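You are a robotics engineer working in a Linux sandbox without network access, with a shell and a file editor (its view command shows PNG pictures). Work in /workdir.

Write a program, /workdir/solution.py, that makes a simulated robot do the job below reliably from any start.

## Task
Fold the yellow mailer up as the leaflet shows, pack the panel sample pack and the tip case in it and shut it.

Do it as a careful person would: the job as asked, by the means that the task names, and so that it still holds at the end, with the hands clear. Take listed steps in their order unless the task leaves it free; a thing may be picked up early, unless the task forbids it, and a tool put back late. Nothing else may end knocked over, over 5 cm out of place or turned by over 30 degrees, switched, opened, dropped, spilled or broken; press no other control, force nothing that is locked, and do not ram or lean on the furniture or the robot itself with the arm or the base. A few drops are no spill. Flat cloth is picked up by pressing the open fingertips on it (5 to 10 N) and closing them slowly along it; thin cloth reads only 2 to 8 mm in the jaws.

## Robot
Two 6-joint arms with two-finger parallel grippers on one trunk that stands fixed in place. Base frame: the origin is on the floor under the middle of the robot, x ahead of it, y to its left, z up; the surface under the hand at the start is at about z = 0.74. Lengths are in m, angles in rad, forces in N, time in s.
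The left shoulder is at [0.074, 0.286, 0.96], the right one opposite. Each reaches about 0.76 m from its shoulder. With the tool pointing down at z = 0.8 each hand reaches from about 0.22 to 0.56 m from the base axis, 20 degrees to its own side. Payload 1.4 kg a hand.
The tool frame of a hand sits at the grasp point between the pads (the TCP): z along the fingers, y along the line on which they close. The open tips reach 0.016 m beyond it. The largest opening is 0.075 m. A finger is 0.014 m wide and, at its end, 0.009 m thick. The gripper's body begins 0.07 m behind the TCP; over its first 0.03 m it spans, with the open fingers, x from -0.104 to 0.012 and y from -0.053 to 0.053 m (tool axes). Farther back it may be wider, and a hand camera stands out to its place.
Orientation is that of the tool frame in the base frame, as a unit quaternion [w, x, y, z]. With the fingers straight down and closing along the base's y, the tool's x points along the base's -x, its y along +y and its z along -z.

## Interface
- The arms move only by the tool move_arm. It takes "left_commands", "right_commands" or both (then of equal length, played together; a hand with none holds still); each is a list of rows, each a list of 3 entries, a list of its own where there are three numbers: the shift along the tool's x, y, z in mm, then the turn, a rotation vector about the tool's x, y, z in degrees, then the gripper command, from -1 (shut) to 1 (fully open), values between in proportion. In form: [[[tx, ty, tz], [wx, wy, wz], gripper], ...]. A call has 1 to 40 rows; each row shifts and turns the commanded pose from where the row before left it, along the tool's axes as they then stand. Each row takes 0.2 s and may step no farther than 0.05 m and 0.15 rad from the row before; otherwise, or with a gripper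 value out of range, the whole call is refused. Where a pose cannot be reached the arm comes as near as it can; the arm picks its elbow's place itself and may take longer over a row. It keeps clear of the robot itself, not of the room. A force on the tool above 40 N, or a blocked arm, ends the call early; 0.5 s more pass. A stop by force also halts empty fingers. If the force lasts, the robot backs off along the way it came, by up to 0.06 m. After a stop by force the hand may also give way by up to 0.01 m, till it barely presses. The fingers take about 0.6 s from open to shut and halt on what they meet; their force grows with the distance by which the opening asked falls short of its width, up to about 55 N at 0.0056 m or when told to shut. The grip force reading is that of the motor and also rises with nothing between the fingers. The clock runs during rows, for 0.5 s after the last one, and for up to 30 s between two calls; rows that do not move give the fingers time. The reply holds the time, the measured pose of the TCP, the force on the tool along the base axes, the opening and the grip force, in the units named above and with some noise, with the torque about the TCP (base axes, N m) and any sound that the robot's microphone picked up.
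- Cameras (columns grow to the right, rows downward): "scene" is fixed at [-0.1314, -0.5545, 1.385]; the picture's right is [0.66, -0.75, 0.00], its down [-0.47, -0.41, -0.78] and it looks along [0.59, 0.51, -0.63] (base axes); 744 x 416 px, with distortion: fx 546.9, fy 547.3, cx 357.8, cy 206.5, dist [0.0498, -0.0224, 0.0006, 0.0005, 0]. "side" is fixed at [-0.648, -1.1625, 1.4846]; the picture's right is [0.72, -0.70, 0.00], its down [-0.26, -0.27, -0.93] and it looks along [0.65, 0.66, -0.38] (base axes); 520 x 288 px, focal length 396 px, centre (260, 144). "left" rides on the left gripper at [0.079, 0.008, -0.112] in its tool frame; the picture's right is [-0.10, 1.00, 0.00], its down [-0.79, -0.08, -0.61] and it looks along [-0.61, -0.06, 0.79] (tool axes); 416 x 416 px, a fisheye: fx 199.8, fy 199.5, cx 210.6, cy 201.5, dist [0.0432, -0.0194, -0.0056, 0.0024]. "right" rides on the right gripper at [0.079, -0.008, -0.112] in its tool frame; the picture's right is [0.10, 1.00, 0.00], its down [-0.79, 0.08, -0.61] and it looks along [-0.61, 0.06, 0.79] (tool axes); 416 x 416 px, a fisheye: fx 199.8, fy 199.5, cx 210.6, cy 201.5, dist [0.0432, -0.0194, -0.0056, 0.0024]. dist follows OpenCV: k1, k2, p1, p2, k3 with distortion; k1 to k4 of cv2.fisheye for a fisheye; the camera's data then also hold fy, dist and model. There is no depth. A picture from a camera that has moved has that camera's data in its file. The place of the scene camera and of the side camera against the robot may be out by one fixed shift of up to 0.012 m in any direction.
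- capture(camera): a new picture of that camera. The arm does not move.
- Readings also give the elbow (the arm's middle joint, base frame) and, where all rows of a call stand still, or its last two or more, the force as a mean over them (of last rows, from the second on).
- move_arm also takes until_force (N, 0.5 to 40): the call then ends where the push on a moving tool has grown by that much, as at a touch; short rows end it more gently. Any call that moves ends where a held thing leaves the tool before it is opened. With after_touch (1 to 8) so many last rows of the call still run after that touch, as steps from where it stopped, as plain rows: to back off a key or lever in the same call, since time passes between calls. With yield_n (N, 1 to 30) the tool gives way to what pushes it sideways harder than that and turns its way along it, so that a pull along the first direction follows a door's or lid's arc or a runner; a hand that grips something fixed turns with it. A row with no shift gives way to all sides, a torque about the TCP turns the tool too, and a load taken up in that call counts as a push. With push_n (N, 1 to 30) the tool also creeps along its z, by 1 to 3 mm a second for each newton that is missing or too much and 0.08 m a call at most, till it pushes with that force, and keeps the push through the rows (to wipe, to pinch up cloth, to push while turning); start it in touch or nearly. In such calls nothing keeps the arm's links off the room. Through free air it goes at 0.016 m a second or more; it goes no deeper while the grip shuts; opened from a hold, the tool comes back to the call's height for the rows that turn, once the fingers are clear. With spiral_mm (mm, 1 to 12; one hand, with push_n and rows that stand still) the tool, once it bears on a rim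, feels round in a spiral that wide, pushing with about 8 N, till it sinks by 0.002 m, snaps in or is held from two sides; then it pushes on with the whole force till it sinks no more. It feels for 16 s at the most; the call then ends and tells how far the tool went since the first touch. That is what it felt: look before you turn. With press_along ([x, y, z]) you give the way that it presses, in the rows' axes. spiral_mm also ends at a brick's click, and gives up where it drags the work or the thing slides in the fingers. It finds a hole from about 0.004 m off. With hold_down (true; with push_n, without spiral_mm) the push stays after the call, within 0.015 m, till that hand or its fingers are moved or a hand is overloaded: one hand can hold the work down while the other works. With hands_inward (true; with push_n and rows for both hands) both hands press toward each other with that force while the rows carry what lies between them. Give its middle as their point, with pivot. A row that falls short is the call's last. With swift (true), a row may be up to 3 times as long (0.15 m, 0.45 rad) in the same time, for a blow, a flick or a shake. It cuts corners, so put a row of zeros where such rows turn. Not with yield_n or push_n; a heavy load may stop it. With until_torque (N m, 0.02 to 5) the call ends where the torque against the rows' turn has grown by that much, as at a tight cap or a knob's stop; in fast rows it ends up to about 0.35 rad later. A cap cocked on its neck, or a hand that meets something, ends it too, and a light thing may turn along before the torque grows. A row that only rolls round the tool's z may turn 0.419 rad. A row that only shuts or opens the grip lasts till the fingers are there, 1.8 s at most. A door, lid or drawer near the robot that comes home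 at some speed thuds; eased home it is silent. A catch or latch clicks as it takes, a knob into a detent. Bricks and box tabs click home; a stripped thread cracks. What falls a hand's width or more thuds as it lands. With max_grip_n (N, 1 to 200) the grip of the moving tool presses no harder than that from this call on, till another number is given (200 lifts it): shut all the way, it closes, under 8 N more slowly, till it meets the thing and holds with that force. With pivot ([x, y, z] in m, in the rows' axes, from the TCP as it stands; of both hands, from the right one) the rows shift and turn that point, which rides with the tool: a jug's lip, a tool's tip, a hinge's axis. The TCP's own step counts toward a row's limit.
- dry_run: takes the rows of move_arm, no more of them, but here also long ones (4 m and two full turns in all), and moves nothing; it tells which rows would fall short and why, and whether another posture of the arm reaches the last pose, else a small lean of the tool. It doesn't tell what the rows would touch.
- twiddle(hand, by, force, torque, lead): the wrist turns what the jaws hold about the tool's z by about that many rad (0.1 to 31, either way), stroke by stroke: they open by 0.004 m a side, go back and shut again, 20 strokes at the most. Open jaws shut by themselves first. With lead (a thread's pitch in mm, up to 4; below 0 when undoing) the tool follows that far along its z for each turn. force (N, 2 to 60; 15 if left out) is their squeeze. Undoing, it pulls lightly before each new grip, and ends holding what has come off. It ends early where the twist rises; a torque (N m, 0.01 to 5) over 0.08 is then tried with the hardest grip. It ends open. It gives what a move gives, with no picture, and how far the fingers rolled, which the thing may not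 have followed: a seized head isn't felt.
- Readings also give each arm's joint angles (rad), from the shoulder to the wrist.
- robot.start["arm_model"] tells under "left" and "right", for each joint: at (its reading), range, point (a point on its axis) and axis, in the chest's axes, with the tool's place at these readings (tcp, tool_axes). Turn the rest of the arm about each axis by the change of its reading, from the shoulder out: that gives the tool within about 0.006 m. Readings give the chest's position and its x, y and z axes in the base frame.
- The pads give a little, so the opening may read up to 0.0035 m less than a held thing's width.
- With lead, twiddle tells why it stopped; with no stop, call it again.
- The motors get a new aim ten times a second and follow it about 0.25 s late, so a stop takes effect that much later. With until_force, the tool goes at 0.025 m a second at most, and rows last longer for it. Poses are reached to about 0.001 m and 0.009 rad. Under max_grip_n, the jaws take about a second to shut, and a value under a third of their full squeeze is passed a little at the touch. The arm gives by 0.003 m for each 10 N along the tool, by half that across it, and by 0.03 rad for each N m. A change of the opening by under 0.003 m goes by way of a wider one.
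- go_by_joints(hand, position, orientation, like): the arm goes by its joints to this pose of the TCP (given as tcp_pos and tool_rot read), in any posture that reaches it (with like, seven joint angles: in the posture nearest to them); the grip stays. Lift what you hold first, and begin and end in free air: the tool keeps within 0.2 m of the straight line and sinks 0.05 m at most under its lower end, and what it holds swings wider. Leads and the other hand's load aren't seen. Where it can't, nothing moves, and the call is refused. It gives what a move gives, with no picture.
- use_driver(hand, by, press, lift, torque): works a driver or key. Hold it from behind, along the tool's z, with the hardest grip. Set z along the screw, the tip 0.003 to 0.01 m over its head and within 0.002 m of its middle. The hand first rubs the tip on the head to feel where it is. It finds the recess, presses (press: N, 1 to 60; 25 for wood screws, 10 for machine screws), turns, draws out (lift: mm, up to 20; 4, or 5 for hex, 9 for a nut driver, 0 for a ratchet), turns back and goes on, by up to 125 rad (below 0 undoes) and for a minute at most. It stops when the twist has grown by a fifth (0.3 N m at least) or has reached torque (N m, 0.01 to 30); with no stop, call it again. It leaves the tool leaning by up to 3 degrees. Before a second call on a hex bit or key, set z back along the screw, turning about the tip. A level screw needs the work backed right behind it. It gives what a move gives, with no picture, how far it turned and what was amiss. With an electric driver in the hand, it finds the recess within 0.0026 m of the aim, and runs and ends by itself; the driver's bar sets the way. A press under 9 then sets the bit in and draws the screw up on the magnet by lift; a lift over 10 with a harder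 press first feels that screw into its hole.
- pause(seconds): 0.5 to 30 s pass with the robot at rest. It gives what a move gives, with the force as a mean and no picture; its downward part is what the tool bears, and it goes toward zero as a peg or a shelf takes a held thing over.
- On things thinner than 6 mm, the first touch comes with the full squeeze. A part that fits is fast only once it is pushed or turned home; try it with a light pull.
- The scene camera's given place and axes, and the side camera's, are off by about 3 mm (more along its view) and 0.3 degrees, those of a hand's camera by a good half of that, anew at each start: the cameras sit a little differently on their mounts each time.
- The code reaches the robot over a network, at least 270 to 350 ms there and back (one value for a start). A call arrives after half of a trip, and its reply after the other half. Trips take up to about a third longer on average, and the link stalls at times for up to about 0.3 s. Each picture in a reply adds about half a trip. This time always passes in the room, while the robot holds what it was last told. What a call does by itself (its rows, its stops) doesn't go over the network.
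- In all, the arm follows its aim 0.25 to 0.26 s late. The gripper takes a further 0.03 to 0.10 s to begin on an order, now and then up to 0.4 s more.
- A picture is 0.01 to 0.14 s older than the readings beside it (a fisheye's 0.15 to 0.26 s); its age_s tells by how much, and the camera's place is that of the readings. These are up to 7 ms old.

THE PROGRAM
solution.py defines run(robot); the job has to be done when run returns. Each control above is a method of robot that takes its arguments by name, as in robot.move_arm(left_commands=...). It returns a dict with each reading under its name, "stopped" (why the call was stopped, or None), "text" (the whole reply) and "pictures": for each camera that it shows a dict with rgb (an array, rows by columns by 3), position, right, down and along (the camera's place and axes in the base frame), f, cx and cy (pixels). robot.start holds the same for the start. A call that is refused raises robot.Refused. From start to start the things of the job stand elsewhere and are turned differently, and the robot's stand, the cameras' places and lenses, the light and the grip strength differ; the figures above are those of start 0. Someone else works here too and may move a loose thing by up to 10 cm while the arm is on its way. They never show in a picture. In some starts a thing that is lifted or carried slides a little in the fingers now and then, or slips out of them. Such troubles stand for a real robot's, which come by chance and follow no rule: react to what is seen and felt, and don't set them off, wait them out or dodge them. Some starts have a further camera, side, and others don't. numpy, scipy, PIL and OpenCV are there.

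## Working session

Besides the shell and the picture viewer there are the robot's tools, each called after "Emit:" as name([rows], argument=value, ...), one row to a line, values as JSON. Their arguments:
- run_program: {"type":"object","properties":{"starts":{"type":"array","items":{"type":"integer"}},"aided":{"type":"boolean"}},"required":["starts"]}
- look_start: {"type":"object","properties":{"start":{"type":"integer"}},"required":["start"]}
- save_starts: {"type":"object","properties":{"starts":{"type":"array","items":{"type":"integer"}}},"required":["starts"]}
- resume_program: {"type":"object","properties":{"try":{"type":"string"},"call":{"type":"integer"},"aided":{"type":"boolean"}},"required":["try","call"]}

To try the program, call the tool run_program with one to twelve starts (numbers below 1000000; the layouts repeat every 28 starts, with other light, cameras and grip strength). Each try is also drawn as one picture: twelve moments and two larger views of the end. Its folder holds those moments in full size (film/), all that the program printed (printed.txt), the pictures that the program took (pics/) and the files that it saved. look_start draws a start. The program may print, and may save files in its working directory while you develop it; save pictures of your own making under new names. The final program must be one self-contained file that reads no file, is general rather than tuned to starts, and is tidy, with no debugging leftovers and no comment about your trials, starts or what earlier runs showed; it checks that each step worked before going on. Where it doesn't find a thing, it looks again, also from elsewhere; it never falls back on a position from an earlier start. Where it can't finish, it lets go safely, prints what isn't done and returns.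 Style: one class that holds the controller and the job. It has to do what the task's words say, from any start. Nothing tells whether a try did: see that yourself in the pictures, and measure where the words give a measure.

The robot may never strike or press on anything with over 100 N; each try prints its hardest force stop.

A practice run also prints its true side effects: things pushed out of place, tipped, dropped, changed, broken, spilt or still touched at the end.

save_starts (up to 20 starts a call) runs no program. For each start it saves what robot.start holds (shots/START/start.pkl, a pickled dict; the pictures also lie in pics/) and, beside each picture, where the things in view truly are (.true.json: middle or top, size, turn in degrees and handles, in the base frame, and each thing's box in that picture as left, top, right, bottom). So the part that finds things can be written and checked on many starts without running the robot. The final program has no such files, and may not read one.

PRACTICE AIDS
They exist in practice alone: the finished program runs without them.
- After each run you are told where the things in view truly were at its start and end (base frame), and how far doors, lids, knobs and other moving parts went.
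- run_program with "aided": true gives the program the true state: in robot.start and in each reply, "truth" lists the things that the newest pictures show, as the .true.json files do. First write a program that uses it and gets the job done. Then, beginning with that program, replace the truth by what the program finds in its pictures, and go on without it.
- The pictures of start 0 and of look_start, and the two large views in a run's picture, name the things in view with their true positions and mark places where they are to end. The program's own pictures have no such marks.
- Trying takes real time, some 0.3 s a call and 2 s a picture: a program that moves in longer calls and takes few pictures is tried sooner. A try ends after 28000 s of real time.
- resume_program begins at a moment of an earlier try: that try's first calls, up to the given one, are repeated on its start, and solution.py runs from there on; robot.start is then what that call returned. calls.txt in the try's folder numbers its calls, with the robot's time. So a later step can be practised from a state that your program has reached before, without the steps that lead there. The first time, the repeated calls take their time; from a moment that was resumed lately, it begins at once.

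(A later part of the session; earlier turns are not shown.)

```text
truly, at the end (base frame, m): yellow mailer middle [0.264, -0.273, 0.741], turned -97.0 degrees; panel sample pack middle [0.328, -0.032, 0.749], turned 83.0 degrees; yellow mailer inside top [0.268, -0.274, 0.743], turned -97.0 degrees; tip case middle [0.451, -0.114, 0.748], turned 148.0 degrees; yellow mailer left inner wall middle [0.285, -0.091, 0.741], turned to 0.0 degrees (shut 90.0, open 0.0); yellow mailer left wall top middle [0.281, -0.123, 0.741], turned to 0.0 degrees (shut 90.0, open 0.0); yellow mailer left outer wall middle [0.278, -0.156, 0.741], turned to 0.0 degrees (shut 90.0, open 0.0); yellow mailer left front ear middle [0.195, -0.156, 0.741], turned to -0.0 degrees (shut 90.0, open 0.0); yellow mailer left back ear middle [0.358, -0.175, 0.741], turned to 0.0 degrees (shut 90.0, open 0.0); yellow mailer right outer wall middle [0.251, -0.391, 0.741], turned to -0.0 degrees (shut 90.0, open 0.0); yellow mailer left lid wing middle [0.44, -0.194, 0.741], turned to 0.0 degrees (shut 90.0, open 0.0); yellow mailer right front ear middle [0.17, -0.372, 0.741], turned to -0.0 degrees (shut 90.0, open 0.0); yellow mailer right wall top middle [0.247, -0.423, 0.741], turned to 0.0 degrees (shut 90.0, open 0.0); yellow mailer front wall middle [0.181, -0.264, 0.741], turned to 0.0 degrees (shut 90.0, open 0.0); yellow mailer right back ear middle [0.333, -0.391, 0.741], turned to 0.0 degrees (shut 90.0, open 0.0); yellow mailer right inner wall middle [0.243, -0.455, 0.741], turned to 0.0 degrees (shut 90.0, open 0.0)
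truly, parts that move: yellow mailer left inner wall turns from 90 (shut) to 0 (open) degrees: 0 at the start, 0 to 0 on the way, 0 at the end; yellow mailer left wall top turns from 90 (shut) to 0 (open) degrees: 0 at the start, 0 to 0 on the way, 0 at the end; yellow mailer left outer wall turns from 90 (shut) to 0 (open) degrees: 0 at the start, 0 to 0 on the way, 0 at the end; yellow mailer left front ear turns from 90 (shut) to 0 (open) degrees: -0 at the start, -0 to -0 on the way, -0 at the end; yellow mailer left back ear turns from 90 (shut) to 0 (open) degrees: 0 at the start, 0 to 0 on the way, 0 at the end; yellow mailer back wall turns from 90 (shut) to 0 (open) degrees: -0 at the start, -0 to -0 on the way, -0 at the end; yellow mailer front wall turns from 90 (shut) to 0 (open) degrees: 0 at the start, 0 to 0 on the way, 0 at the end; yellow mailer right outer wall turns from 90 (shut) to 0 (open) degrees: -0 at the start, -0 to -0 on the way, -0 at the end
While finding the mailer: the left arm has no room.
While finding the mailer: the left arm has no room.
While finding the mailer: the left arm has no room.
While finding the mailer: the left arm has no room.
Not done: finding the mailer, raising the front wall, folding the back wall, folding the f
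 fm:4

start 3: the program ran to its end; ended at 43 s after 25 calls; force stops 0; side effects: none; picture: runs/086_start3/film.png
truly, at the start (base frame, m): yellow mailer middle [0.36, -0.335, 0.742], turned -141.0 degrees; panel sample pack middle [0.449, -0.022, 0.749], turned 42.0 degrees; yellow mailer inside top [0.363, -0.339, 0.744], turned -141.0 degrees; tip case middle [0.634, -0.064, 0.748], turned 105.0 degrees; yellow mailer front wall middle [0.308, -0.271, 0.742], turned to 0.0 degrees (shut 90.0, open 0.0); yellow mailer right outer wall middle [0.269, -0.41, 0.742], turned to 0.4 degrees (shut 90.0, open 0.0); yellow mailer right front ear middle [0.224, -0.34, 0.742], turned to 0.4 degrees (shut 90.0, open 0.0); yellow mailer back wall middle [0.413, -0.401, 0.742], turned to 0.0 degrees (shut 90.0, open 0.0); yellow mailer right wall top middle [0.243, -0.43, 0.742], turned to 0.0 degrees (shut 90.0, open 0.0); yellow mailer right back ear middle [0.327, -0.468, 0.742], turned to 0.4 degrees (shut 90.0, open 0.0); yellow mailer right inner wall middle [0.218, -0.45, 0.741], turned to 0.0 degrees (shut 90.0, open 0.0); yellow mailer left outer wall middle [0.452, -0.261, 0.743], turned to -0.1 degrees (shut 90.0, open 0.0); yellow mailer left front ear middle [0.393, -0.203, 0.743], turned to -0.0 degrees (shut 90.0, open 0.0); yellow mailer left back ear middle [0.497, -0.331, 0.743], turned to 0.0 degrees (shut 90.0, open 0.0); yellow mailer lid middle [0.464, -0.464, 0.743], turned to 0.1 degrees (shut 90.0, open 0.0); yellow mailer left wall top middle [0.478, -0.241, 0.744], turned to -0.0 degrees (shut 90.0, open 0.0)
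truly, at the end (base frame, m): yellow mailer middle [0.36, -0.335, 0.742], turned -141.0 degrees; panel sample pack middle [0.449, -0.022, 0.749], turned 42.0 degrees; yellow mailer inside top [0.363, -0.339, 0.744], turned -141.0 degrees; tip case middle [0.634, -0.064, 0.748], turned 105.0 degrees; yellow mailer right front ear middle [0.224, -0.34, 0.742], turned to 0.4 degrees (shut 90.0, open 0.0); yellow mailer left front ear middle [0.393, -0.203, 0.743], turned to -0.0 degrees (shut 90.0, open 0.0); yellow mailer right outer wall middle [0.269, -0.41, 0.742], turned to 0.4 degrees (shut 90.0, open 0.0); yellow mailer right wall top middle [0.243, -0.43, 0.742], turned to 0.0 degrees (shut 90.0, open 0.0); yellow mailer front wall middle [0.308, -0.271, 0.742], turned to 0.0 degrees (shut 90.0, open 0.0); yellow mailer right inner wall middle [0.218, -0.45, 0.741], turned to 0.0 degrees (shut 90.0, open 0.0); brake nut middle [0.152, -0.477, 0.747], turned -135.0 degrees; yellow mailer right back ear middle [0.327, -0.468, 0.742], turned to 0.4 degrees (shut 90.0, open 0.0); driver card middle [0.226, -0.53, 0.76], turned -130.0 degrees; yellow mailer back wall middle [0.413, -0.401, 0.742], turned to 0.0 degrees (shut 90.0, open 0.0); brake disc middle [0.057, -0.431, 0.744], turned -135.0 degrees; yellow mailer left wall top middle [0.478, -0.241, 0.744], turned to -0.0 degrees (shut 90.0, open 0.0)
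truly, parts that move: yellow mailer front wall turns from 90 (shut) to 0 (open) degrees: 0 at the start, 0 to 0 on the way, 0 at the end; yellow mailer right outer wall turns from 90 (shut) to 0 (open) degrees: 0.4 at the start, 0.4 to 0.4 on the way, 0.4 at the end; yellow mailer right front ear turns from 90 (shut) to 0 (open) degrees: 0.4 at the start, 0.4 to 0.4 on the way, 0.4 at the end; yellow mailer back wall turns from 90 (shut) to 0 (open) degrees: 0 at the start, 0 to 0 on the way, 0 at the end; yellow mailer right wall top turns from 90 (shut) to 0 (open) degrees: 0 at the start, 0 to 0 on the way, 0 at the end; yellow mailer right back ear turns from 90 (shut) to 0 (open) degrees: 0.4 at the start, 0.4 to 0.4 on the way, 0.4 at the end; yellow mailer right inner wall turns from 90 (shut) to 0 (open) degrees: 0 at the start, 0 to 0 on the way, 0 at the end; yellow mailer left outer wall turns from 90 (shut) to 0 (open) degrees: -0.1 at the start, -0.1 to -0.1 on the way, -0.1 at the end
While finding the mailer: the left arm has no room.
While finding the mailer: the left arm has no room.
While finding the mailer: the left arm has no room.
While finding the mailer: the left arm has no room.
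Not done: finding the mailer, raising the front wall, folding the back wall, folding the f
 fm:4

start 4: the program ran to its end; ended at 46 s after 24 calls; force stops 0; side effects: none; picture: runs/086_start4/film.png
truly, at the start (base frame, m): yellow mailer middle [0.41, -0.002, 0.744], turned -107.0 degrees; panel sample pack middle [0.35, 0.218, 0.749], turned 174.0 degrees; yellow mailer inside top [0.414, -0.003, 0.746], turned -107.0 degrees; tip case middle [0.49, 0.281, 0.748], turned -126.0 degrees; yellow mailer left front ear middle [0.362, 0.125, 0.746], turned to -0.0 degrees (shut 90.0, open 0.0); yellow mailer left inner wall middle [0.463, 0.173, 0.747], turned to -0.0 degrees (shut 90.0, open 0.0); yellow mailer right front ear middle [0.3, -0.083, 0.742], turned to 0.9 degrees (shut 90.0, open 0.0); yellow mailer left wall top middle [0.453, 0.142, 0.747], turned to -0.0 degrees (shut 90.0, open 0.0); yellow mailer left outer wall middle [0.444, 0.111, 0.747], turned to -0.5 degrees (shut 90.0, open 0.0); yellow mailer front wall middle [0.33, 0.022, 0.744], turned to -0.0 degrees (shut 90.0, open 0.0); yellow mailer right outer wall middle [0.376, -0.115, 0.742], turned to 1.0 degrees (shut 90.0, open 0.0); yellow mailer right wall top middle [0.366, -0.147, 0.742], turned to 0.2 degrees (shut 90.0, open 0.0); yellow mailer right inner wall middle [0.357, -0.178, 0.742], turned to 0.1 degrees (shut 90.0, open 0.0); yellow mailer right back ear middle [0.457, -0.13, 0.742], turned to 0.6 degrees (shut 90.0, open 0.0); yellow mailer left back ear middle [0.52, 0.078, 0.747], turned to -0.0 degrees (shut 90.0, open 0.0); yellow mailer back wall middle [0.49, -0.026, 0.744], turned to -0.4 degrees (shut 90.0, open 0.0)
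truly, at the end (base frame, m): yellow mailer middle [0.41, -0.002, 0.744], turned -107.0 degrees; panel sample pack middle [0.35, 0.218, 0.749], turned 174.0 degrees; yellow mailer inside top [0.414, -0.003, 0.746], turned -107.0 degrees; tip case middle [0.49, 0.281, 0.748], turned -126.0 degrees; yellow mailer left front ear middle [0.362, 0.125, 0.746], turned to -0.0 degrees (shut 90.0, open 0.0); yellow mailer left inner wall middle [0.463, 0.173, 0.747], turned to -0.0 degrees (shut 90.0, open 0.0); yellow mailer left wall top middle [0.453, 0.142, 0.747], turned to -0.0 degrees (shut 90.0, open 0.0); yellow mailer left outer wall middle [0.444, 0.111, 0.747], turned to -0.5 degrees (shut 90.0, open 0.0); feed gear middle [0.28, -0.38, 0.744], turned -90.0 degrees; brake disc middle [0.295, -0.315, 0.744], turned -90.0 degrees; yellow mailer front wall middle [0.33, 0.022, 0.744], turned to -0.0 degrees (shut 90.0, open 0.0); feed gear middle [0.28, -0.44, 0.744], turned -90.0 degrees; yellow mailer left back ear middle [0.52, 0.078, 0.747], turned to -0.0 degrees (shut 90.0, open 0.0); pressure washer middle [0.375, -0.36, 0.744], turned -90.0 degrees; feed roller middle [0.28, -0.5, 0.745], turned -90.0 degrees; brake nut middle [0.395, -0.28, 0.747], turned -90.0 degrees
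truly, parts that move: yellow mailer left front ear turns from 90 (shut) to 0 (open) degrees: -0 at the start, -0 to -0 on the way, -0 at the end; yellow mailer left inner wall turns from 90 (shut) to 0 (open) degrees: -0 at the start, -0 to -0 on the way, -0 at the end; yellow mailer right front ear turns from 90 (shut) to 0 (open) degrees: 0.9 at the start, 0.9 to 0.9 on the way, 0.9 at the end; yellow mailer left wall top turns from 90 (shut) to 0 (open) degrees: -0 at the start, -0 to -0 on the way, -0 at the end; yellow mailer left outer wall turns from 90 (shut) to 0 (open) degrees: -0.5 at the start, -0.5 to -0.5 on the way, -0.5 at the end; yellow mailer front wall turns from 90 (shut) to 0 (open) degrees: -0 at the start, -0 to -0 on the way, -0 at the end; yellow mailer right outer wall turns from 90 (shut) to 0 (open) degrees: 1 at the start, 1 to 1 on the way, 1 at the end; yellow mailer right wall top turns from 90 (shut) to 0 (open) degrees: 0.2 at the start, 0.2 to 0.2 on the way, 0.2 at the end
While finding the mailer: the left arm has no room.
While finding the mailer: the left arm has no room.
While finding the mailer: the left arm has no room.
While finding the mailer: the left arm has no room.
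Not done: finding the mailer, raising the front wall, folding the back wall, folding the f
 fm:4

start 8: the program ran to its end; ended at 42 s after 24 calls; force stops 0; side effects: none; picture: runs/086_start8/film.png
truly, at the start (base frame, m): yellow mailer middle [0.339, -0.149, 0.741], turned -176.0 degrees; panel sample pack middle [0.571, -0.202, 0.749], turned 76.0 degrees; yellow mailer inside top [0.339, -0.153, 0.743], turned -176.0 degrees; tip case middle [0.466, 0.027, 0.748], turned 135.0 degrees; yellow mailer front wall middle [0.333, -0.066, 0.741], turned to 0.0 degrees (shut 90.0, open 0.0); yellow mailer right front ear middle [0.224, -0.075, 0.741], turned to -0.0 degrees (shut 90.0, open 0.0); yellow mailer back wall middle [0.345, -0.232, 0.741], turned to -0.0 degrees (shut 90.0, open 0.0); yellow mailer right back ear middle [0.237, -0.239, 0.741], turned to 0.0 degrees (shut 90.0, open 0.0); yellow mailer lid middle [0.351, -0.314, 0.741], turned to -0.0 degrees (shut 90.0, open 0.0); yellow mailer right lid wing middle [0.253, -0.321, 0.741], turned to 0.0 degrees (shut 90.0, open 0.0); yellow mailer right outer wall middle [0.221, -0.157, 0.741], turned to -0.0 degrees (shut 90.0, open 0.0); yellow mailer left back ear middle [0.453, -0.222, 0.741], turned to 0.0 degrees (shut 90.0, open 0.0); yellow mailer left lid wing middle [0.45, -0.307, 0.741], turned to 0.0 degrees (shut 90.0, open 0.0); yellow mailer left front ear middle [0.441, -0.059, 0.741], turned to -0.0 degrees (shut 90.0, open 0.0); yellow mailer right wall top middle [0.188, -0.16, 0.741], turned to 0.0 degrees (shut 90.0, open 0.0); yellow mailer tuck flap middle [0.357, -0.392, 0.741], turned to -0.0 degrees (shut 90.0, open 0.0)
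truly, at the end (base frame, m): yellow mailer middle [0.339, -0.149, 0.741], turned -176.0 degrees; panel sample pack middle [0.571, -0.202, 0.749], turned 76.0 degrees; yellow mailer inside top [0.339, -0.153, 0.743], turned -176.0 degrees; tip case middle [0.466, 0.027, 0.748], turned 135.0 degrees; yellow mailer front wall middle [0.333, -0.066, 0.741], turned to 0.0 degrees (shut 90.0, open 0.0); yellow mailer right front ear middle [0.224, -0.075, 0.741], turned to -0.0 degrees (shut 90.0, open 0.0); yellow mailer left front ear middle [0.441, -0.059, 0.741], turned to -0.0 degrees (shut 90.0, open 0.0); yellow mailer right outer wall middle [0.221, -0.157, 0.741], turned to -0.0 degrees (shut 90.0, open 0.0); yellow mailer right wall top middle [0.188, -0.16, 0.741], turned to 0.0 degrees (shut 90.0, open 0.0); yellow mailer right inner wall middle [0.156, -0.162, 0.741], turned to 0.0 degrees (shut 90.0, open 0.0); yellow mailer right lid wing middle [0.253, -0.321, 0.741], turned to 0.0 degrees (shut 90.0, open 0.0); yellow mailer left outer wall middle [0.457, -0.14, 0.741], turned to 0.0 degrees (shut 90.0, open 0.0); yellow mailer right back ear middle [0.237, -0.239, 0.741], turned to 0.0 degrees (shut 90.0, open 0.0); yellow mailer lid middle [0.351, -0.314, 0.741], turned to -0.0 degrees (shut 90.0, open 0.0); yellow mailer back wall middle [0.345, -0.232, 0.741], turned to -0.0 degrees (shut 90.0, open 0.0); yellow mailer left wall top middle [0.489, -0.137, 0.741], turned to 0.0 degrees (shut 90.0, open 0.0)
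truly, parts that move: yellow mailer front wall turns from 90 (shut) to 0 (open) degrees: 0 at the start, 0 to 0 on the way, 0 at the end; yellow mailer right front ear turns from 90 (shut) to 0 (open) degrees: -0 at the start, -0 to -0 on the way, -0 at the end; yellow mailer back wall turns from 90 (shut) to 0 (open) degrees: -0 at the start, -0 to -0 on the way, -0 at the end; yellow mailer right back ear turns from 90 (shut) to 0 (open) degrees: 0 at the start, 0 to 0 on the way, 0 at the end; yellow mailer lid turns from 90 (shut) to 0 (open) degrees: -0 at the start, -0 to -0 on the way, -0 at the end; yellow mailer right lid wing turns from 90 (shut) to 0 (open) degrees: 0 at the start, 0 to 0 on the way, 0 at the end; yellow mailer right outer wall turns from 90 (shut) to 0 (open) degrees: -0 at the start, -0 to -0 on the way, -0 at the end; yellow mailer left back ear turns from 90 (shut) to 0 (open) degrees: 0 at the start, 0 to 0 on the way, 0 at the end
While finding the mailer: the left arm has no room.
While finding the mailer: the left arm has no room.
While finding the mailer: the left arm has no room.
While finding the mailer: the left arm has no room.
Not done: finding the mailer, raising the front wall, folding the back wall, folding the f
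 fm:4

start 9: the program ran to its end; ended at 45 s after 24 calls; force stops 0; side effects: none; picture: runs/086_start9/film.png
truly, at the start (base frame, m): yellow mailer middle [0.316, -0.138, 0.741], turned -108.0 degrees; panel sample pack middle [0.489, 0.114, 0.749], turned -43.0 degrees; yellow mailer inside top [0.319, -0.139, 0.743], turned -108.0 degrees; tip case middle [0.663, -0.067, 0.748], turned 39.0 degrees; yellow mailer left front ear middle [0.271, -0.009, 0.741], turned to -0.0 degrees (shut 90.0, open 0.0); yellow mailer left inner wall middle [0.372, 0.037, 0.741], turned to 0.0 degrees (shut 90.0, open 0.0); yellow mailer left wall top middle [0.362, 0.006, 0.741], turned to 0.0 degrees (shut 90.0, open 0.0); yellow mailer left outer wall middle [0.352, -0.025, 0.741], turned to -0.0 degrees (shut 90.0, open 0.0); yellow mailer right outer wall middle [0.28, -0.25, 0.741], turned to -0.0 degrees (shut 90.0, open 0.0); yellow mailer front wall middle [0.236, -0.112, 0.741], turned to 0.0 degrees (shut 90.0, open 0.0); yellow mailer right front ear middle [0.204, -0.216, 0.741], turned to -0.0 degrees (shut 90.0, open 0.0); yellow mailer back wall middle [0.395, -0.163, 0.741], turned to -0.0 degrees (shut 90.0, open 0.0); yellow mailer right wall top middle [0.27, -0.281, 0.741], turned to 0.0 degrees (shut 90.0, open 0.0); yellow mailer right back ear middle [0.361, -0.266, 0.741], turned to 0.0 degrees (shut 90.0, open 0.0); yellow mailer right inner wall middle [0.26, -0.312, 0.741], turned to 0.0 degrees (shut 90.0, open 0.0); yellow mailer left back ear middle [0.427, -0.059, 0.741], turned to 0.0 degrees (shut 90.0, open 0.0)
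truly, at the end (base frame, m): yellow mailer middle [0.316, -0.138, 0.741], turned -108.0 degrees; panel sample pack middle [0.489, 0.114, 0.749], turned -43.0 degrees; yellow mailer inside top [0.319, -0.139, 0.743], turned -108.0 degrees; tip case middle [0.663, -0.067, 0.748], turned 39.0 degrees; yellow mailer left front ear middle [0.271, -0.009, 0.741], turned to -0.0 degrees (shut 90.0, open 0.0); yellow mailer left inner wall middle [0.372, 0.037, 0.741], turned to 0.0 degrees (shut 90.0, open 0.0); yellow mailer left wall top middle [0.362, 0.006, 0.741], turned to 0.0 degrees (shut 90.0, open 0.0); yellow mailer left outer wall middle [0.352, -0.025, 0.741], turned to -0.0 degrees (shut 90.0, open 0.0); yellow mailer front wall middle [0.236, -0.112, 0.741], turned to 0.0 degrees (shut 90.0, open 0.0); yellow mailer left back ear middle [0.427, -0.059, 0.741], turned to 0.0 degrees (shut 90.0, open 0.0); driver card middle [0.191, -0.424, 0.76], turned -130.0 degrees; yellow mailer right inner wall middle [0.26, -0.312, 0.741], turned to 0.0 degrees (shut 90.0, open 0.0); yellow mailer right wall top middle [0.27, -0.281, 0.741], turned to 0.0 degrees (shut 90.0, open 0.0); yellow mailer right outer wall middle [0.28, -0.25, 0.741], turned to -0.0 degrees (shut 90.0, open 0.0); yellow mailer back wall middle [0.395, -0.163, 0.741], turned to -0.0 degrees (shut 90.0, open 0.0); yellow mailer right front ear middle [0.204, -0.216, 0.741], turned to -0.0 degrees (shut 90.0, open 0.0)
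truly, parts that move: yellow mailer left front ear turns from 90 (shut) to 0 (open) degrees: -0 at the start, -0 to -0 on the way, -0 at the end; yellow mailer left inner wall turns from 90 (shut) to 0 (open) degrees: 0 at the start, 0 to 0 on the way, 0 at the end; yellow mailer left wall top turns from 90 (shut) to 0 (open) degrees: 0 at the start, 0 to 0 on the way, 0 at the end; yellow mailer left outer wall turns from 90 (shut) to 0 (open) degrees: -0 at the start, -0 to -0 on the way, -0 at the end; yellow mailer right outer wall turns from 90 (shut) to 0 (open) degrees: -0 at the start, -0 to -0 on the way, -0 at the end; yellow mailer front wall turns from 90 (shut) to 0 (open) degrees: 0 at the start, 0 to 0 on the way, 0 at the end; yellow mailer right front ear turns from 90 (shut) to 0 (open) degrees: -0 at the start, -0 to -0 on the way, -0 at the end; yellow mailer back wall turns from 90 (shut) to 0 (open) degrees: -0 at the start, -0 to -0 on the way, -0 at the end
While finding the mailer: the left arm has no room.
While finding the mailer: the left arm has no room.
While finding the mailer: the left arm has no room.
While finding the mailer: the left arm has no room.
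Not done: finding the mailer, raising the front wall, folding the back wall, folding the f
 fm:4

start 13: the program ran to its end; ended at 43 s after 24 calls; force stops 0; side effects: none; picture: runs/086_start13/film.png
truly, at the start (base frame, m): yellow mailer middle [0.309, -0.202, 0.741], turned -170.0 degrees; panel sample pack middle [0.581, -0.087, 0.749], turned -70.0 degrees; yellow mailer inside top [0.31, -0.206, 0.743], turned -170.0 degrees; tip case middle [0.615, 0.028, 0.748], turned 167.0 degrees; yellow mailer back wall middle [0.324, -0.284, 0.741], turned to -0.0 degrees (shut 90.0, open 0.0); yellow mailer left back ear middle [0.431, -0.264, 0.741], turned to 0.0 degrees (shut 90.0, open 0.0); yellow mailer lid middle [0.339, -0.365, 0.741], turned to -0.0 degrees (shut 90.0, open 0.0); yellow mailer left lid wing middle [0.436, -0.348, 0.741], turned to 0.0 degrees (shut 90.0, open 0.0); yellow mailer left outer wall middle [0.425, -0.181, 0.741], turned to -0.0 degrees (shut 90.0, open 0.0); yellow mailer front wall middle [0.294, -0.12, 0.741], turned to 0.0 degrees (shut 90.0, open 0.0); yellow mailer left wall top middle [0.458, -0.175, 0.741], turned to 0.0 degrees (shut 90.0, open 0.0); yellow mailer tuck flap middle [0.353, -0.442, 0.741], turned to -0.0 degrees (shut 90.0, open 0.0); yellow mailer right back ear middle [0.217, -0.302, 0.741], turned to 0.0 degrees (shut 90.0, open 0.0); yellow mailer right lid wing middle [0.242, -0.383, 0.741], turned to 0.0 degrees (shut 90.0, open 0.0); yellow mailer left inner wall middle [0.489, -0.169, 0.741], turned to 0.0 degrees (shut 90.0, open 0.0); yellow mailer left front ear middle [0.402, -0.102, 0.741], turned to -0.0 degrees (shut 90.0, open 0.0)
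truly, at the end (base frame, m): yellow mailer middle [0.309, -0.202, 0.741], turned -170.0 degrees; panel sample pack middle [0.581, -0.087, 0.749], turned -70.0 degrees; yellow mailer inside top [0.31, -0.206, 0.743], turned -170.0 degrees; tip case middle [0.615, 0.028, 0.748], turned 167.0 degrees; yellow mailer front wall middle [0.294, -0.12, 0.741], turned to 0.0 degrees (shut 90.0, open 0.0); yellow mailer left front ear middle [0.402, -0.102, 0.741], turned to -0.0 degrees (shut 90.0, open 0.0); yellow mailer right front ear middle [0.188, -0.141, 0.741], turned to -0.0 degrees (shut 90.0, open 0.0); yellow mailer left outer wall middle [0.425, -0.181, 0.741], turned to -0.0 degrees (shut 90.0, open 0.0); yellow mailer right lid wing middle [0.242, -0.383, 0.741], turned to 0.0 degrees (shut 90.0, open 0.0); yellow mailer right outer wall middle [0.193, -0.223, 0.741], turned to -0.0 degrees (shut 90.0, open 0.0); yellow mailer right back ear middle [0.217, -0.302, 0.741], turned to 0.0 degrees (shut 90.0, open 0.0); driver card middle [0.226, -0.46, 0.76], turned -130.0 degrees; brake nut middle [0.152, -0.407, 0.747], turned -135.0 degrees; yellow mailer left wall top middle [0.458, -0.175, 0.741], turned to 0.0 degrees (shut 90.0, open 0.0); yellow mailer right wall top middle [0.161, -0.229, 0.741], turned to 0.0 degrees (shut 90.0, open 0.0); yellow mailer lid middle [0.339, -0.365, 0.741], turned to -0.0 degrees (shut 90.0, open 0.0)
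truly, parts that move: yellow mailer back wall turns from 90 (shut) to 0 (open) degrees: -0 at the start, -0 to -0 on the way, -0 at the end; yellow mailer left back ear turns from 90 (shut) to 0 (open) degrees: 0 at the start, 0 to 0 on the way, 0 at the end; yellow mailer lid turns from 90 (shut) to 0 (open) degrees: -0 at the start, -0 to -0 on the way, -0 at the end; yellow mailer left lid wing turns from 90 (shut) to 0 (open) degrees: 0 at the start, 0 to 0 on the way, 0 at the end; yellow mailer left outer wall turns from 90 (shut) to 0 (open) degrees: -0 at the start, -0 to -0 on the way, -0 at the end; yellow mailer front wall turns from 90 (shut) to 0 (open) degrees: 0 at the start, 0 to 0 on the way, 0 at the end; yellow mailer left wall top turns from 90 (shut) to 0 (open) degrees: 0 at the start, 0 to 0 on the way, 0 at the end; yellow mailer tuck flap turns from 90 (shut) to 0 (open) degrees: -0 at the start, -0 to -0 on the way, -0 at the end
While finding the mailer: the left arm has no room.
While finding the mailer: the left arm has no room.
While finding the mailer: the left arm has no room.
While finding the mailer: the left arm has no room.
Not done: finding the mailer, raising the front wall, folding the back wall, folding the f
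 fm:4

start 19: the program ran to its end; ended at 48 s after 24 calls; force stops 0; side effects: none; picture: runs/086_start19/film.png
truly, at the start (base frame, m): yellow mailer middle [0.417, -0.006, 0.741], turned -122.0 degrees; panel sample pack middle [0.506, 0.271, 0.749], turned -19.0 degrees; yellow mailer inside top [0.421, -0.008, 0.743], turned -122.0 degrees; tip case middle [0.562, 0.352, 0.748], turned 23.0 degrees; yellow mailer right front ear middle [0.29, -0.054, 0.741], turned to -0.0 degrees (shut 90.0, open 0.0); yellow mailer right outer wall middle [0.354, -0.106, 0.741], turned to -0.0 degrees (shut 90.0, open 0.0); yellow mailer right wall top middle [0.337, -0.134, 0.741], turned to 0.0 degrees (shut 90.0, open 0.0); yellow mailer front wall middle [0.347, 0.038, 0.741], turned to 0.0 degrees (shut 90.0, open 0.0); yellow mailer right inner wall middle [0.319, -0.161, 0.741], turned to 0.0 degrees (shut 90.0, open 0.0); yellow mailer left front ear middle [0.406, 0.13, 0.741], turned to -0.0 degrees (shut 90.0, open 0.0); yellow mailer right back ear middle [0.429, -0.142, 0.741], turned to 0.0 degrees (shut 90.0, open 0.0); yellow mailer back wall middle [0.488, -0.051, 0.741], turned to -0.0 degrees (shut 90.0, open 0.0); yellow mailer left wall top middle [0.498, 0.121, 0.741], turned to 0.0 degrees (shut 90.0, open 0.0); yellow mailer left inner wall middle [0.515, 0.149, 0.741], turned to 0.0 degrees (shut 90.0, open 0.0); yellow mailer left outer wall middle [0.48, 0.094, 0.741], turned to -0.0 degrees (shut 90.0, open 0.0); brake nut middle [0.395, -0.28, 0.747], turned -90.0 degrees
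truly, at the end (base frame, m): yellow mailer middle [0.417, -0.006, 0.741], turned -122.0 degrees; panel sample pack middle [0.506, 0.271, 0.749], turned -19.0 degrees; yellow mailer inside top [0.421, -0.008, 0.743], turned -122.0 degrees; tip case middle [0.562, 0.352, 0.748], turned 23.0 degrees; yellow mailer left front ear middle [0.406, 0.13, 0.741], turned to -0.0 degrees (shut 90.0, open 0.0); yellow mailer front wall middle [0.347, 0.038, 0.741], turned to 0.0 degrees (shut 90.0, open 0.0); yellow mailer left wall top middle [0.498, 0.121, 0.741], turned to 0.0 degrees (shut 90.0, open 0.0); yellow mailer left inner wall middle [0.515, 0.149, 0.741], turned to 0.0 degrees (shut 90.0, open 0.0); yellow mailer left outer wall middle [0.48, 0.094, 0.741], turned to -0.0 degrees (shut 90.0, open 0.0); feed gear middle [0.28, -0.38, 0.744], turned -90.0 degrees; brake disc middle [0.295, -0.315, 0.744], turned -90.0 degrees; feed gear middle [0.28, -0.44, 0.744], turned -90.0 degrees; pressure washer middle [0.375, -0.36, 0.744], turned -90.0 degrees; feed roller middle [0.28, -0.5, 0.745], turned -90.0 degrees; brake nut middle [0.395, -0.28, 0.747], turned -90.0 degrees; yellow mailer right front ear middle [0.29, -0.054, 0.741], turned to -0.0 degrees (shut 90.0, open 0.0)
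truly, parts that move: yellow mailer right front ear turns from 90 (shut) to 0 (open) degrees: -0 at the start, -0 to -0 on the way, -0 at the end; yellow mailer right outer wall turns from 90 (shut) to 0 (open) degrees: -0 at the start, -0 to -0 on the way, -0 at the end; yellow mailer right wall top turns from 90 (shut) to 0 (open) degrees: 0 at the start, 0 to 0 on the way, 0 at the end; yellow mailer front wall turns from 90 (shut) to 0 (open) degrees: 0 at the start, 0 to 0 on the way, 0 at the end; yellow mailer right inner wall turns from 90 (shut) to 0 (open) degrees: 0 at the start, 0 to 0 on the way, 0 at the end; yellow mailer left front ear turns from 90 (shut) to 0 (open) degrees: -0 at the start, -0 to -0 on the way, -0 at the end; yellow mailer right back ear turns from 90 (shut) to 0 (open) degrees: 0 at the start, 0 to 0 on the way, 0 at the end; yellow mailer back wall turns from 90 (shut) to 0 (open) degrees: -0 at the start, -0 to -0 on the way, -0 at the end
While finding the mailer: the left arm has no room.
While finding the mailer: the left arm has no room.
While finding the mailer: the left arm has no room.
While finding the mailer: the left arm has no room.
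Not done: finding the mailer, raising the front wall, folding the back wall, folding the f
 fm:4

start 21: the program ran to its end; ended at 43 s after 24 calls; force stops 0; side effects: none; picture: runs/086_start21/film.png
truly, at the start (base frame, m): yellow mailer middle [0.238, -0.217, 0.741], turned 114.0 degrees; panel sample pack middle [0.477, -0.065, 0.749], turned -57.0 degrees; yellow mailer inside top [0.234, -0.219, 0.743], turned 114.0 degrees; tip case middle [0.329, -0.004, 0.748], turned -165.0 degrees; yellow mailer left wall top middle [0.3, -0.355, 0.741], turned to 0.0 degrees (shut 90.0, open 0.0); yellow mailer left inner wall middle [0.313, -0.385, 0.741], turned to 0.0 degrees (shut 90.0, open 0.0); yellow mailer left outer wall middle [0.286, -0.325, 0.741], turned to -0.0 degrees (shut 90.0, open 0.0); yellow mailer right front ear middle [0.269, -0.085, 0.741], turned to -0.0 degrees (shut 90.0, open 0.0); yellow mailer left front ear middle [0.357, -0.283, 0.741], turned to -0.0 degrees (shut 90.0, open 0.0); yellow mailer right inner wall middle [0.164, -0.05, 0.741], turned to -0.0 degrees (shut 90.0, open 0.0); yellow mailer right wall top middle [0.177, -0.08, 0.741], turned to -0.0 degrees (shut 90.0, open 0.0); yellow mailer left back ear middle [0.207, -0.35, 0.741], turned to 0.0 degrees (shut 90.0, open 0.0); yellow mailer right outer wall middle [0.19, -0.11, 0.741], turned to -0.0 degrees (shut 90.0, open 0.0); yellow mailer front wall middle [0.314, -0.184, 0.741], turned to 0.0 degrees (shut 90.0, open 0.0); leaflet middle [0.542, -0.466, 0.873], turned -140.0 degrees; yellow mailer back wall middle [0.162, -0.252, 0.741], turned to -0.0 degrees (shut 90.0, open 0.0)
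truly, at the end (base frame, m): yellow mailer middle [0.238, -0.217, 0.741], turned 114.0 degrees; panel sample pack middle [0.477, -0.065, 0.749], turned -57.0 degrees; yellow mailer inside top [0.234, -0.219, 0.743], turned 114.0 degrees; tip case middle [0.329, -0.004, 0.748], turned -165.0 degrees; yellow mailer right front ear middle [0.269, -0.085, 0.741], turned to -0.0 degrees (shut 90.0, open 0.0); yellow mailer right inner wall middle [0.164, -0.05, 0.741], turned to -0.0 degrees (shut 90.0, open 0.0); yellow mailer right wall top middle [0.177, -0.08, 0.741], turned to -0.0 degrees (shut 90.0, open 0.0); yellow mailer right outer wall middle [0.19, -0.11, 0.741], turned to -0.0 degrees (shut 90.0, open 0.0); yellow mailer front wall middle [0.314, -0.184, 0.741], turned to 0.0 degrees (shut 90.0, open 0.0); yellow mailer left back ear middle [0.207, -0.35, 0.741], turned to 0.0 degrees (shut 90.0, open 0.0); yellow mailer left outer wall middle [0.286, -0.325, 0.741], turned to -0.0 degrees (shut 90.0, open 0.0); yellow mailer left wall top middle [0.3, -0.355, 0.741], turned to 0.0 degrees (shut 90.0, open 0.0); yellow mailer left inner wall middle [0.313, -0.385, 0.741], turned to 0.0 degrees (shut 90.0, open 0.0); yellow mailer left lid wing middle [0.127, -0.375, 0.741], turned to 0.0 degrees (shut 90.0, open 0.0); yellow mailer back wall middle [0.162, -0.252, 0.741], turned to -0.0 degrees (shut 90.0, open 0.0); yellow mailer left front ear middle [0.357, -0.283, 0.741], turned to -0.0 degrees (shut 90.0, open 0.0)
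truly, parts that move: yellow mailer left wall top turns from 90 (shut) to 0 (open) degrees: 0 at the start, 0 to 0 on the way, 0 at the end; yellow mailer left inner wall turns from 90 (shut) to 0 (open) degrees: 0 at the start, 0 to 0 on the way, 0 at the end; yellow mailer left outer wall turns from 90 (shut) to 0 (open) degrees: -0 at the start, -0 to -0 on the way, -0 at the end; yellow mailer right front ear turns from 90 (shut) to 0 (open) degrees: -0 at the start, -0 to -0 on the way, -0 at the end; yellow mailer left front ear turns from 90 (shut) to 0 (open) degrees: -0 at the start, -0 to -0 on the way, -0 at the end; yellow mailer right inner wall turns from 90 (shut) to 0 (open) degrees: -0 at the start, -0 to -0 on the way, -0 at the end; yellow mailer right wall top turns from 90 (shut) to 0 (open) degrees: -0 at the start, -0 to -0 on the way, -0 at the end; yellow mailer left back ear turns from 90 (shut) to 0 (open) degrees: 0 at the start, 0 to 0 on the way, 0 at the end
While finding the mailer: the left arm has no room.
While finding the mailer: the left arm has no room.
While finding the mailer: the left arm has no room.
While finding the mailer: the left arm has no room.
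Not done: finding the mailer, raising the front wall, folding the back wall, folding the f
 fm:4

start 23: the program ran to its end; ended at 42 s after 23 calls; force stops 0; side effects: none; picture: runs/086_start23/film.png
truly, at the start (base frame, m): yellow mailer middle [0.296, -0.217, 0.741], turned 12.0 degrees; panel sample pack middle [0.584, -0.087, 0.749], turned 38.0 degrees; yellow mailer inside top [0.295, -0.213, 0.743], turned 12.0 degrees; tip case middle [0.492, 0.032, 0.748], turned 39.0 degrees; yellow mailer tuck flap middle [0.243, 0.021, 0.741], turned to -0.0 degrees (shut 90.0, open 0.0); yellow mailer lid middle [0.26, -0.056, 0.741], turned to -0.0 degrees (shut 90.0, open 0.0); yellow mailer front wall middle [0.314, -0.299, 0.741], turned to 0.0 degrees (shut 90.0, open 0.0); yellow mailer right lid wing middle [0.356, -0.034, 0.741], turned to 0.0 degrees (shut 90.0, open 0.0); yellow mailer right front ear middle [0.42, -0.274, 0.741], turned to -0.0 degrees (shut 90.0, open 0.0); yellow mailer left lid wing middle [0.164, -0.077, 0.741], turned to 0.0 degrees (shut 90.0, open 0.0); yellow mailer back wall middle [0.278, -0.136, 0.741], turned to -0.0 degrees (shut 90.0, open 0.0); yellow mailer left front ear middle [0.208, -0.321, 0.741], turned to -0.0 degrees (shut 90.0, open 0.0); yellow mailer right back ear middle [0.384, -0.114, 0.741], turned to 0.0 degrees (shut 90.0, open 0.0); yellow mailer right outer wall middle [0.411, -0.192, 0.741], turned to -0.0 degrees (shut 90.0, open 0.0); yellow mailer right wall top middle [0.443, -0.185, 0.741], turned to 0.0 degrees (shut 90.0, open 0.0); yellow mailer left back ear middle [0.172, -0.161, 0.741], turned to 0.0 degrees (shut 90.0, open 0.0)
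truly, at the end (base frame, m): yellow mailer middle [0.296, -0.217, 0.741], turned 12.0 degrees; panel sample pack middle [0.584, -0.087, 0.749], turned 38.0 degrees; yellow mailer inside top [0.295, -0.213, 0.743], turned 12.0 degrees; tip case middle [0.492, 0.032, 0.748], turned 39.0 degrees; yellow mailer tuck flap middle [0.243, 0.021, 0.741], turned to -0.0 degrees (shut 90.0, open 0.0); yellow mailer lid middle [0.26, -0.056, 0.741], turned to -0.0 degrees (shut 90.0, open 0.0); yellow mailer right lid wing middle [0.356, -0.034, 0.741], turned to 0.0 degrees (shut 90.0, open 0.0); yellow mailer left lid wing middle [0.164, -0.077, 0.741], turned to 0.0 degrees (shut 90.0, open 0.0); yellow mailer back wall middle [0.278, -0.136, 0.741], turned to -0.0 degrees (shut 90.0, open 0.0); yellow mailer right back ear middle [0.384, -0.114, 0.741], turned to 0.0 degrees (shut 90.0, open 0.0); yellow mailer left back ear middle [0.172, -0.161, 0.741], turned to 0.0 degrees (shut 90.0, open 0.0); yellow mailer right outer wall middle [0.411, -0.192, 0.741], turned to -0.0 degrees (shut 90.0, open 0.0); yellow mailer left front ear middle [0.208, -0.321, 0.741], turned to -0.0 degrees (shut 90.0, open 0.0); yellow mailer right wall top middle [0.443, -0.185, 0.741], turned to 0.0 degrees (shut 90.0, open 0.0); yellow mailer front wall middle [0.314, -0.299, 0.741], turned to 0.0 degrees (shut 90.0, open 0.0); yellow mailer left outer wall middle [0.181, -0.243, 0.741], turned to -0.0 degrees (shut 90.0, open 0.0)
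truly, parts that move: yellow mailer tuck flap turns from 90 (shut) to 0 (open) degrees: -0 at the start, -0 to -0 on the way, -0 at the end; yellow mailer lid turns from 90 (shut) to 0 (open) degrees: -0 at the start, -0 to -0 on the way, -0 at the end; yellow mailer front wall turns from 90 (shut) to 0 (open) degrees: 0 at the start, 0 to 0 on the way, 0 at the end; yellow mailer right lid wing turns from 90 (shut) to 0 (open) degrees: 0 at the start, 0 to 0 on the way, 0 at the end; yellow mailer right front ear turns from 90 (shut) to 0 (open) degrees: -0 at the start, -0 to -0 on the way, -0 at the end; yellow mailer left lid wing turns from 90 (shut) to 0 (open) degrees: 0 at the start, 0 to 0 on the way, 0 at the end; yellow mailer back wall turns from 90 (shut) to 0 (open) degrees: -0 at the start, -0 to -0 on the way, -0 at the end; yellow mailer left front ear turns from 90 (shut) to 0 (open) degrees: -0 at the start, -0 to -0 on the way, -0 at the end
While finding the mailer: the left arm has no room.
While finding the mailer: the left arm has no room.
While finding the mailer: the left arm has no room.
While finding the mailer: the left arm has no room.
Not done: finding the mailer, raising the front wall, folding the back wall, folding the f
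 fm:4

start 24: the program ran to its end; ended at 38 s after 22 calls; force stops 0; side effects: none; picture: runs/086_start24/film.png
truly, at the start (base frame, m): yellow mailer middle [0.398, -0.156, 0.741], turned -148.0 degrees; panel sample pack middle [0.55, 0.115, 0.749], turned 170.0 degrees; yellow mailer inside top [0.4, -0.159, 0.743], turned -148.0 degrees; tip case middle [0.737, -0.101, 0.748], turned 7.0 degrees; yellow mailer right back ear middle [0.35, -0.283, 0.741], turned to 0.0 degrees (shut 90.0, open 0.0); yellow mailer right outer wall middle [0.299, -0.219, 0.741], turned to -0.0 degrees (shut 90.0, open 0.0); yellow mailer right wall top middle [0.271, -0.236, 0.741], turned to 0.0 degrees (shut 90.0, open 0.0); yellow mailer right inner wall middle [0.243, -0.253, 0.741], turned to 0.0 degrees (shut 90.0, open 0.0); yellow mailer right lid wing middle [0.404, -0.349, 0.741], turned to 0.0 degrees (shut 90.0, open 0.0); yellow mailer back wall middle [0.443, -0.226, 0.741], turned to -0.0 degrees (shut 90.0, open 0.0); yellow mailer left front ear middle [0.446, -0.028, 0.741], turned to -0.0 degrees (shut 90.0, open 0.0); yellow mailer lid middle [0.487, -0.295, 0.741], turned to -0.0 degrees (shut 90.0, open 0.0); yellow mailer right front ear middle [0.263, -0.144, 0.741], turned to -0.0 degrees (shut 90.0, open 0.0); yellow mailer front wall middle [0.354, -0.085, 0.741], turned to 0.0 degrees (shut 90.0, open 0.0); brake nut middle [0.223, -0.407, 0.747], turned -135.0 degrees; driver card middle [0.297, -0.46, 0.76], turned -130.0 degrees
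truly, at the end (base frame, m): yellow mailer middle [0.398, -0.156, 0.741], turned -148.0 degrees; panel sample pack middle [0.55, 0.115, 0.749], turned 170.0 degrees; yellow mailer inside top [0.4, -0.159, 0.743], turned -148.0 degrees; tip case middle [0.737, -0.101, 0.748], turned 7.0 degrees; yellow mailer left front ear middle [0.446, -0.028, 0.741], turned to -0.0 degrees (shut 90.0, open 0.0); yellow mailer front wall middle [0.354, -0.085, 0.741], turned to 0.0 degrees (shut 90.0, open 0.0); brake nut middle [0.223, -0.407, 0.747], turned -135.0 degrees; yellow mailer right inner wall middle [0.243, -0.253, 0.741], turned to 0.0 degrees (shut 90.0, open 0.0); driver card middle [0.297, -0.46, 0.76], turned -130.0 degrees; yellow mailer right wall top middle [0.271, -0.236, 0.741], turned to 0.0 degrees (shut 90.0, open 0.0); yellow mailer right back ear middle [0.35, -0.283, 0.741], turned to 0.0 degrees (shut 90.0, open 0.0); wire spool middle [0.23, -0.513, 0.757], turned -135.0 degrees; yellow mailer right outer wall middle [0.299, -0.219, 0.741], turned to -0.0 degrees (shut 90.0, open 0.0); yellow mailer right front ear middle [0.263, -0.144, 0.741], turned to -0.0 degrees (shut 90.0, open 0.0); yellow mailer right lid wing middle [0.404, -0.349, 0.741], turned to 0.0 degrees (shut 90.0, open 0.0); yellow mailer left outer wall middle [0.498, -0.093, 0.741], turned to -0.0 degrees (shut 90.0, open 0.0)
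truly, parts that move: yellow mailer right back ear turns from 90 (shut) to 0 (open) degrees: 0 at the start, 0 to 0 on the way, 0 at the end; yellow mailer right outer wall turns from 90 (shut) to 0 (open) degrees: -0 at the start, -0 to -0 on the way, -0 at the end; yellow mailer right wall top turns from 90 (shut) to 0 (open) degrees: 0 at the start, 0 to 0 on the way, 0 at the end; yellow mailer right inner wall turns from 90 (shut) to 0 (open) degrees: 0 at the start, 0 to 0 on the way, 0 at the end; yellow mailer right lid wing turns from 90 (shut) to 0 (open) degrees: 0 at the start, 0 to 0 on the way, 0 at the end; yellow mailer back wall turns from 90 (shut) to 0 (open) degrees: -0 at the start, -0 to -0 on the way, -0 at the end; yellow mailer left front ear turns from 90 (shut) to 0 (open) degrees: -0 at the start, -0 to -0 on the way, -0 at the end; yellow mailer lid turns from 90 (shut) to 0 (open) degrees: -0 at the start, -0 to -0 on the way, -0 at the end
While finding the mailer: the left arm has no room.
While finding the mailer: the left arm has no room.
While finding the mailer: the left arm has no room.
While finding the mailer: the left arm has no room.
Not done: finding the mailer, raising the front wall, folding the back wall, folding the f
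 fm:4
```

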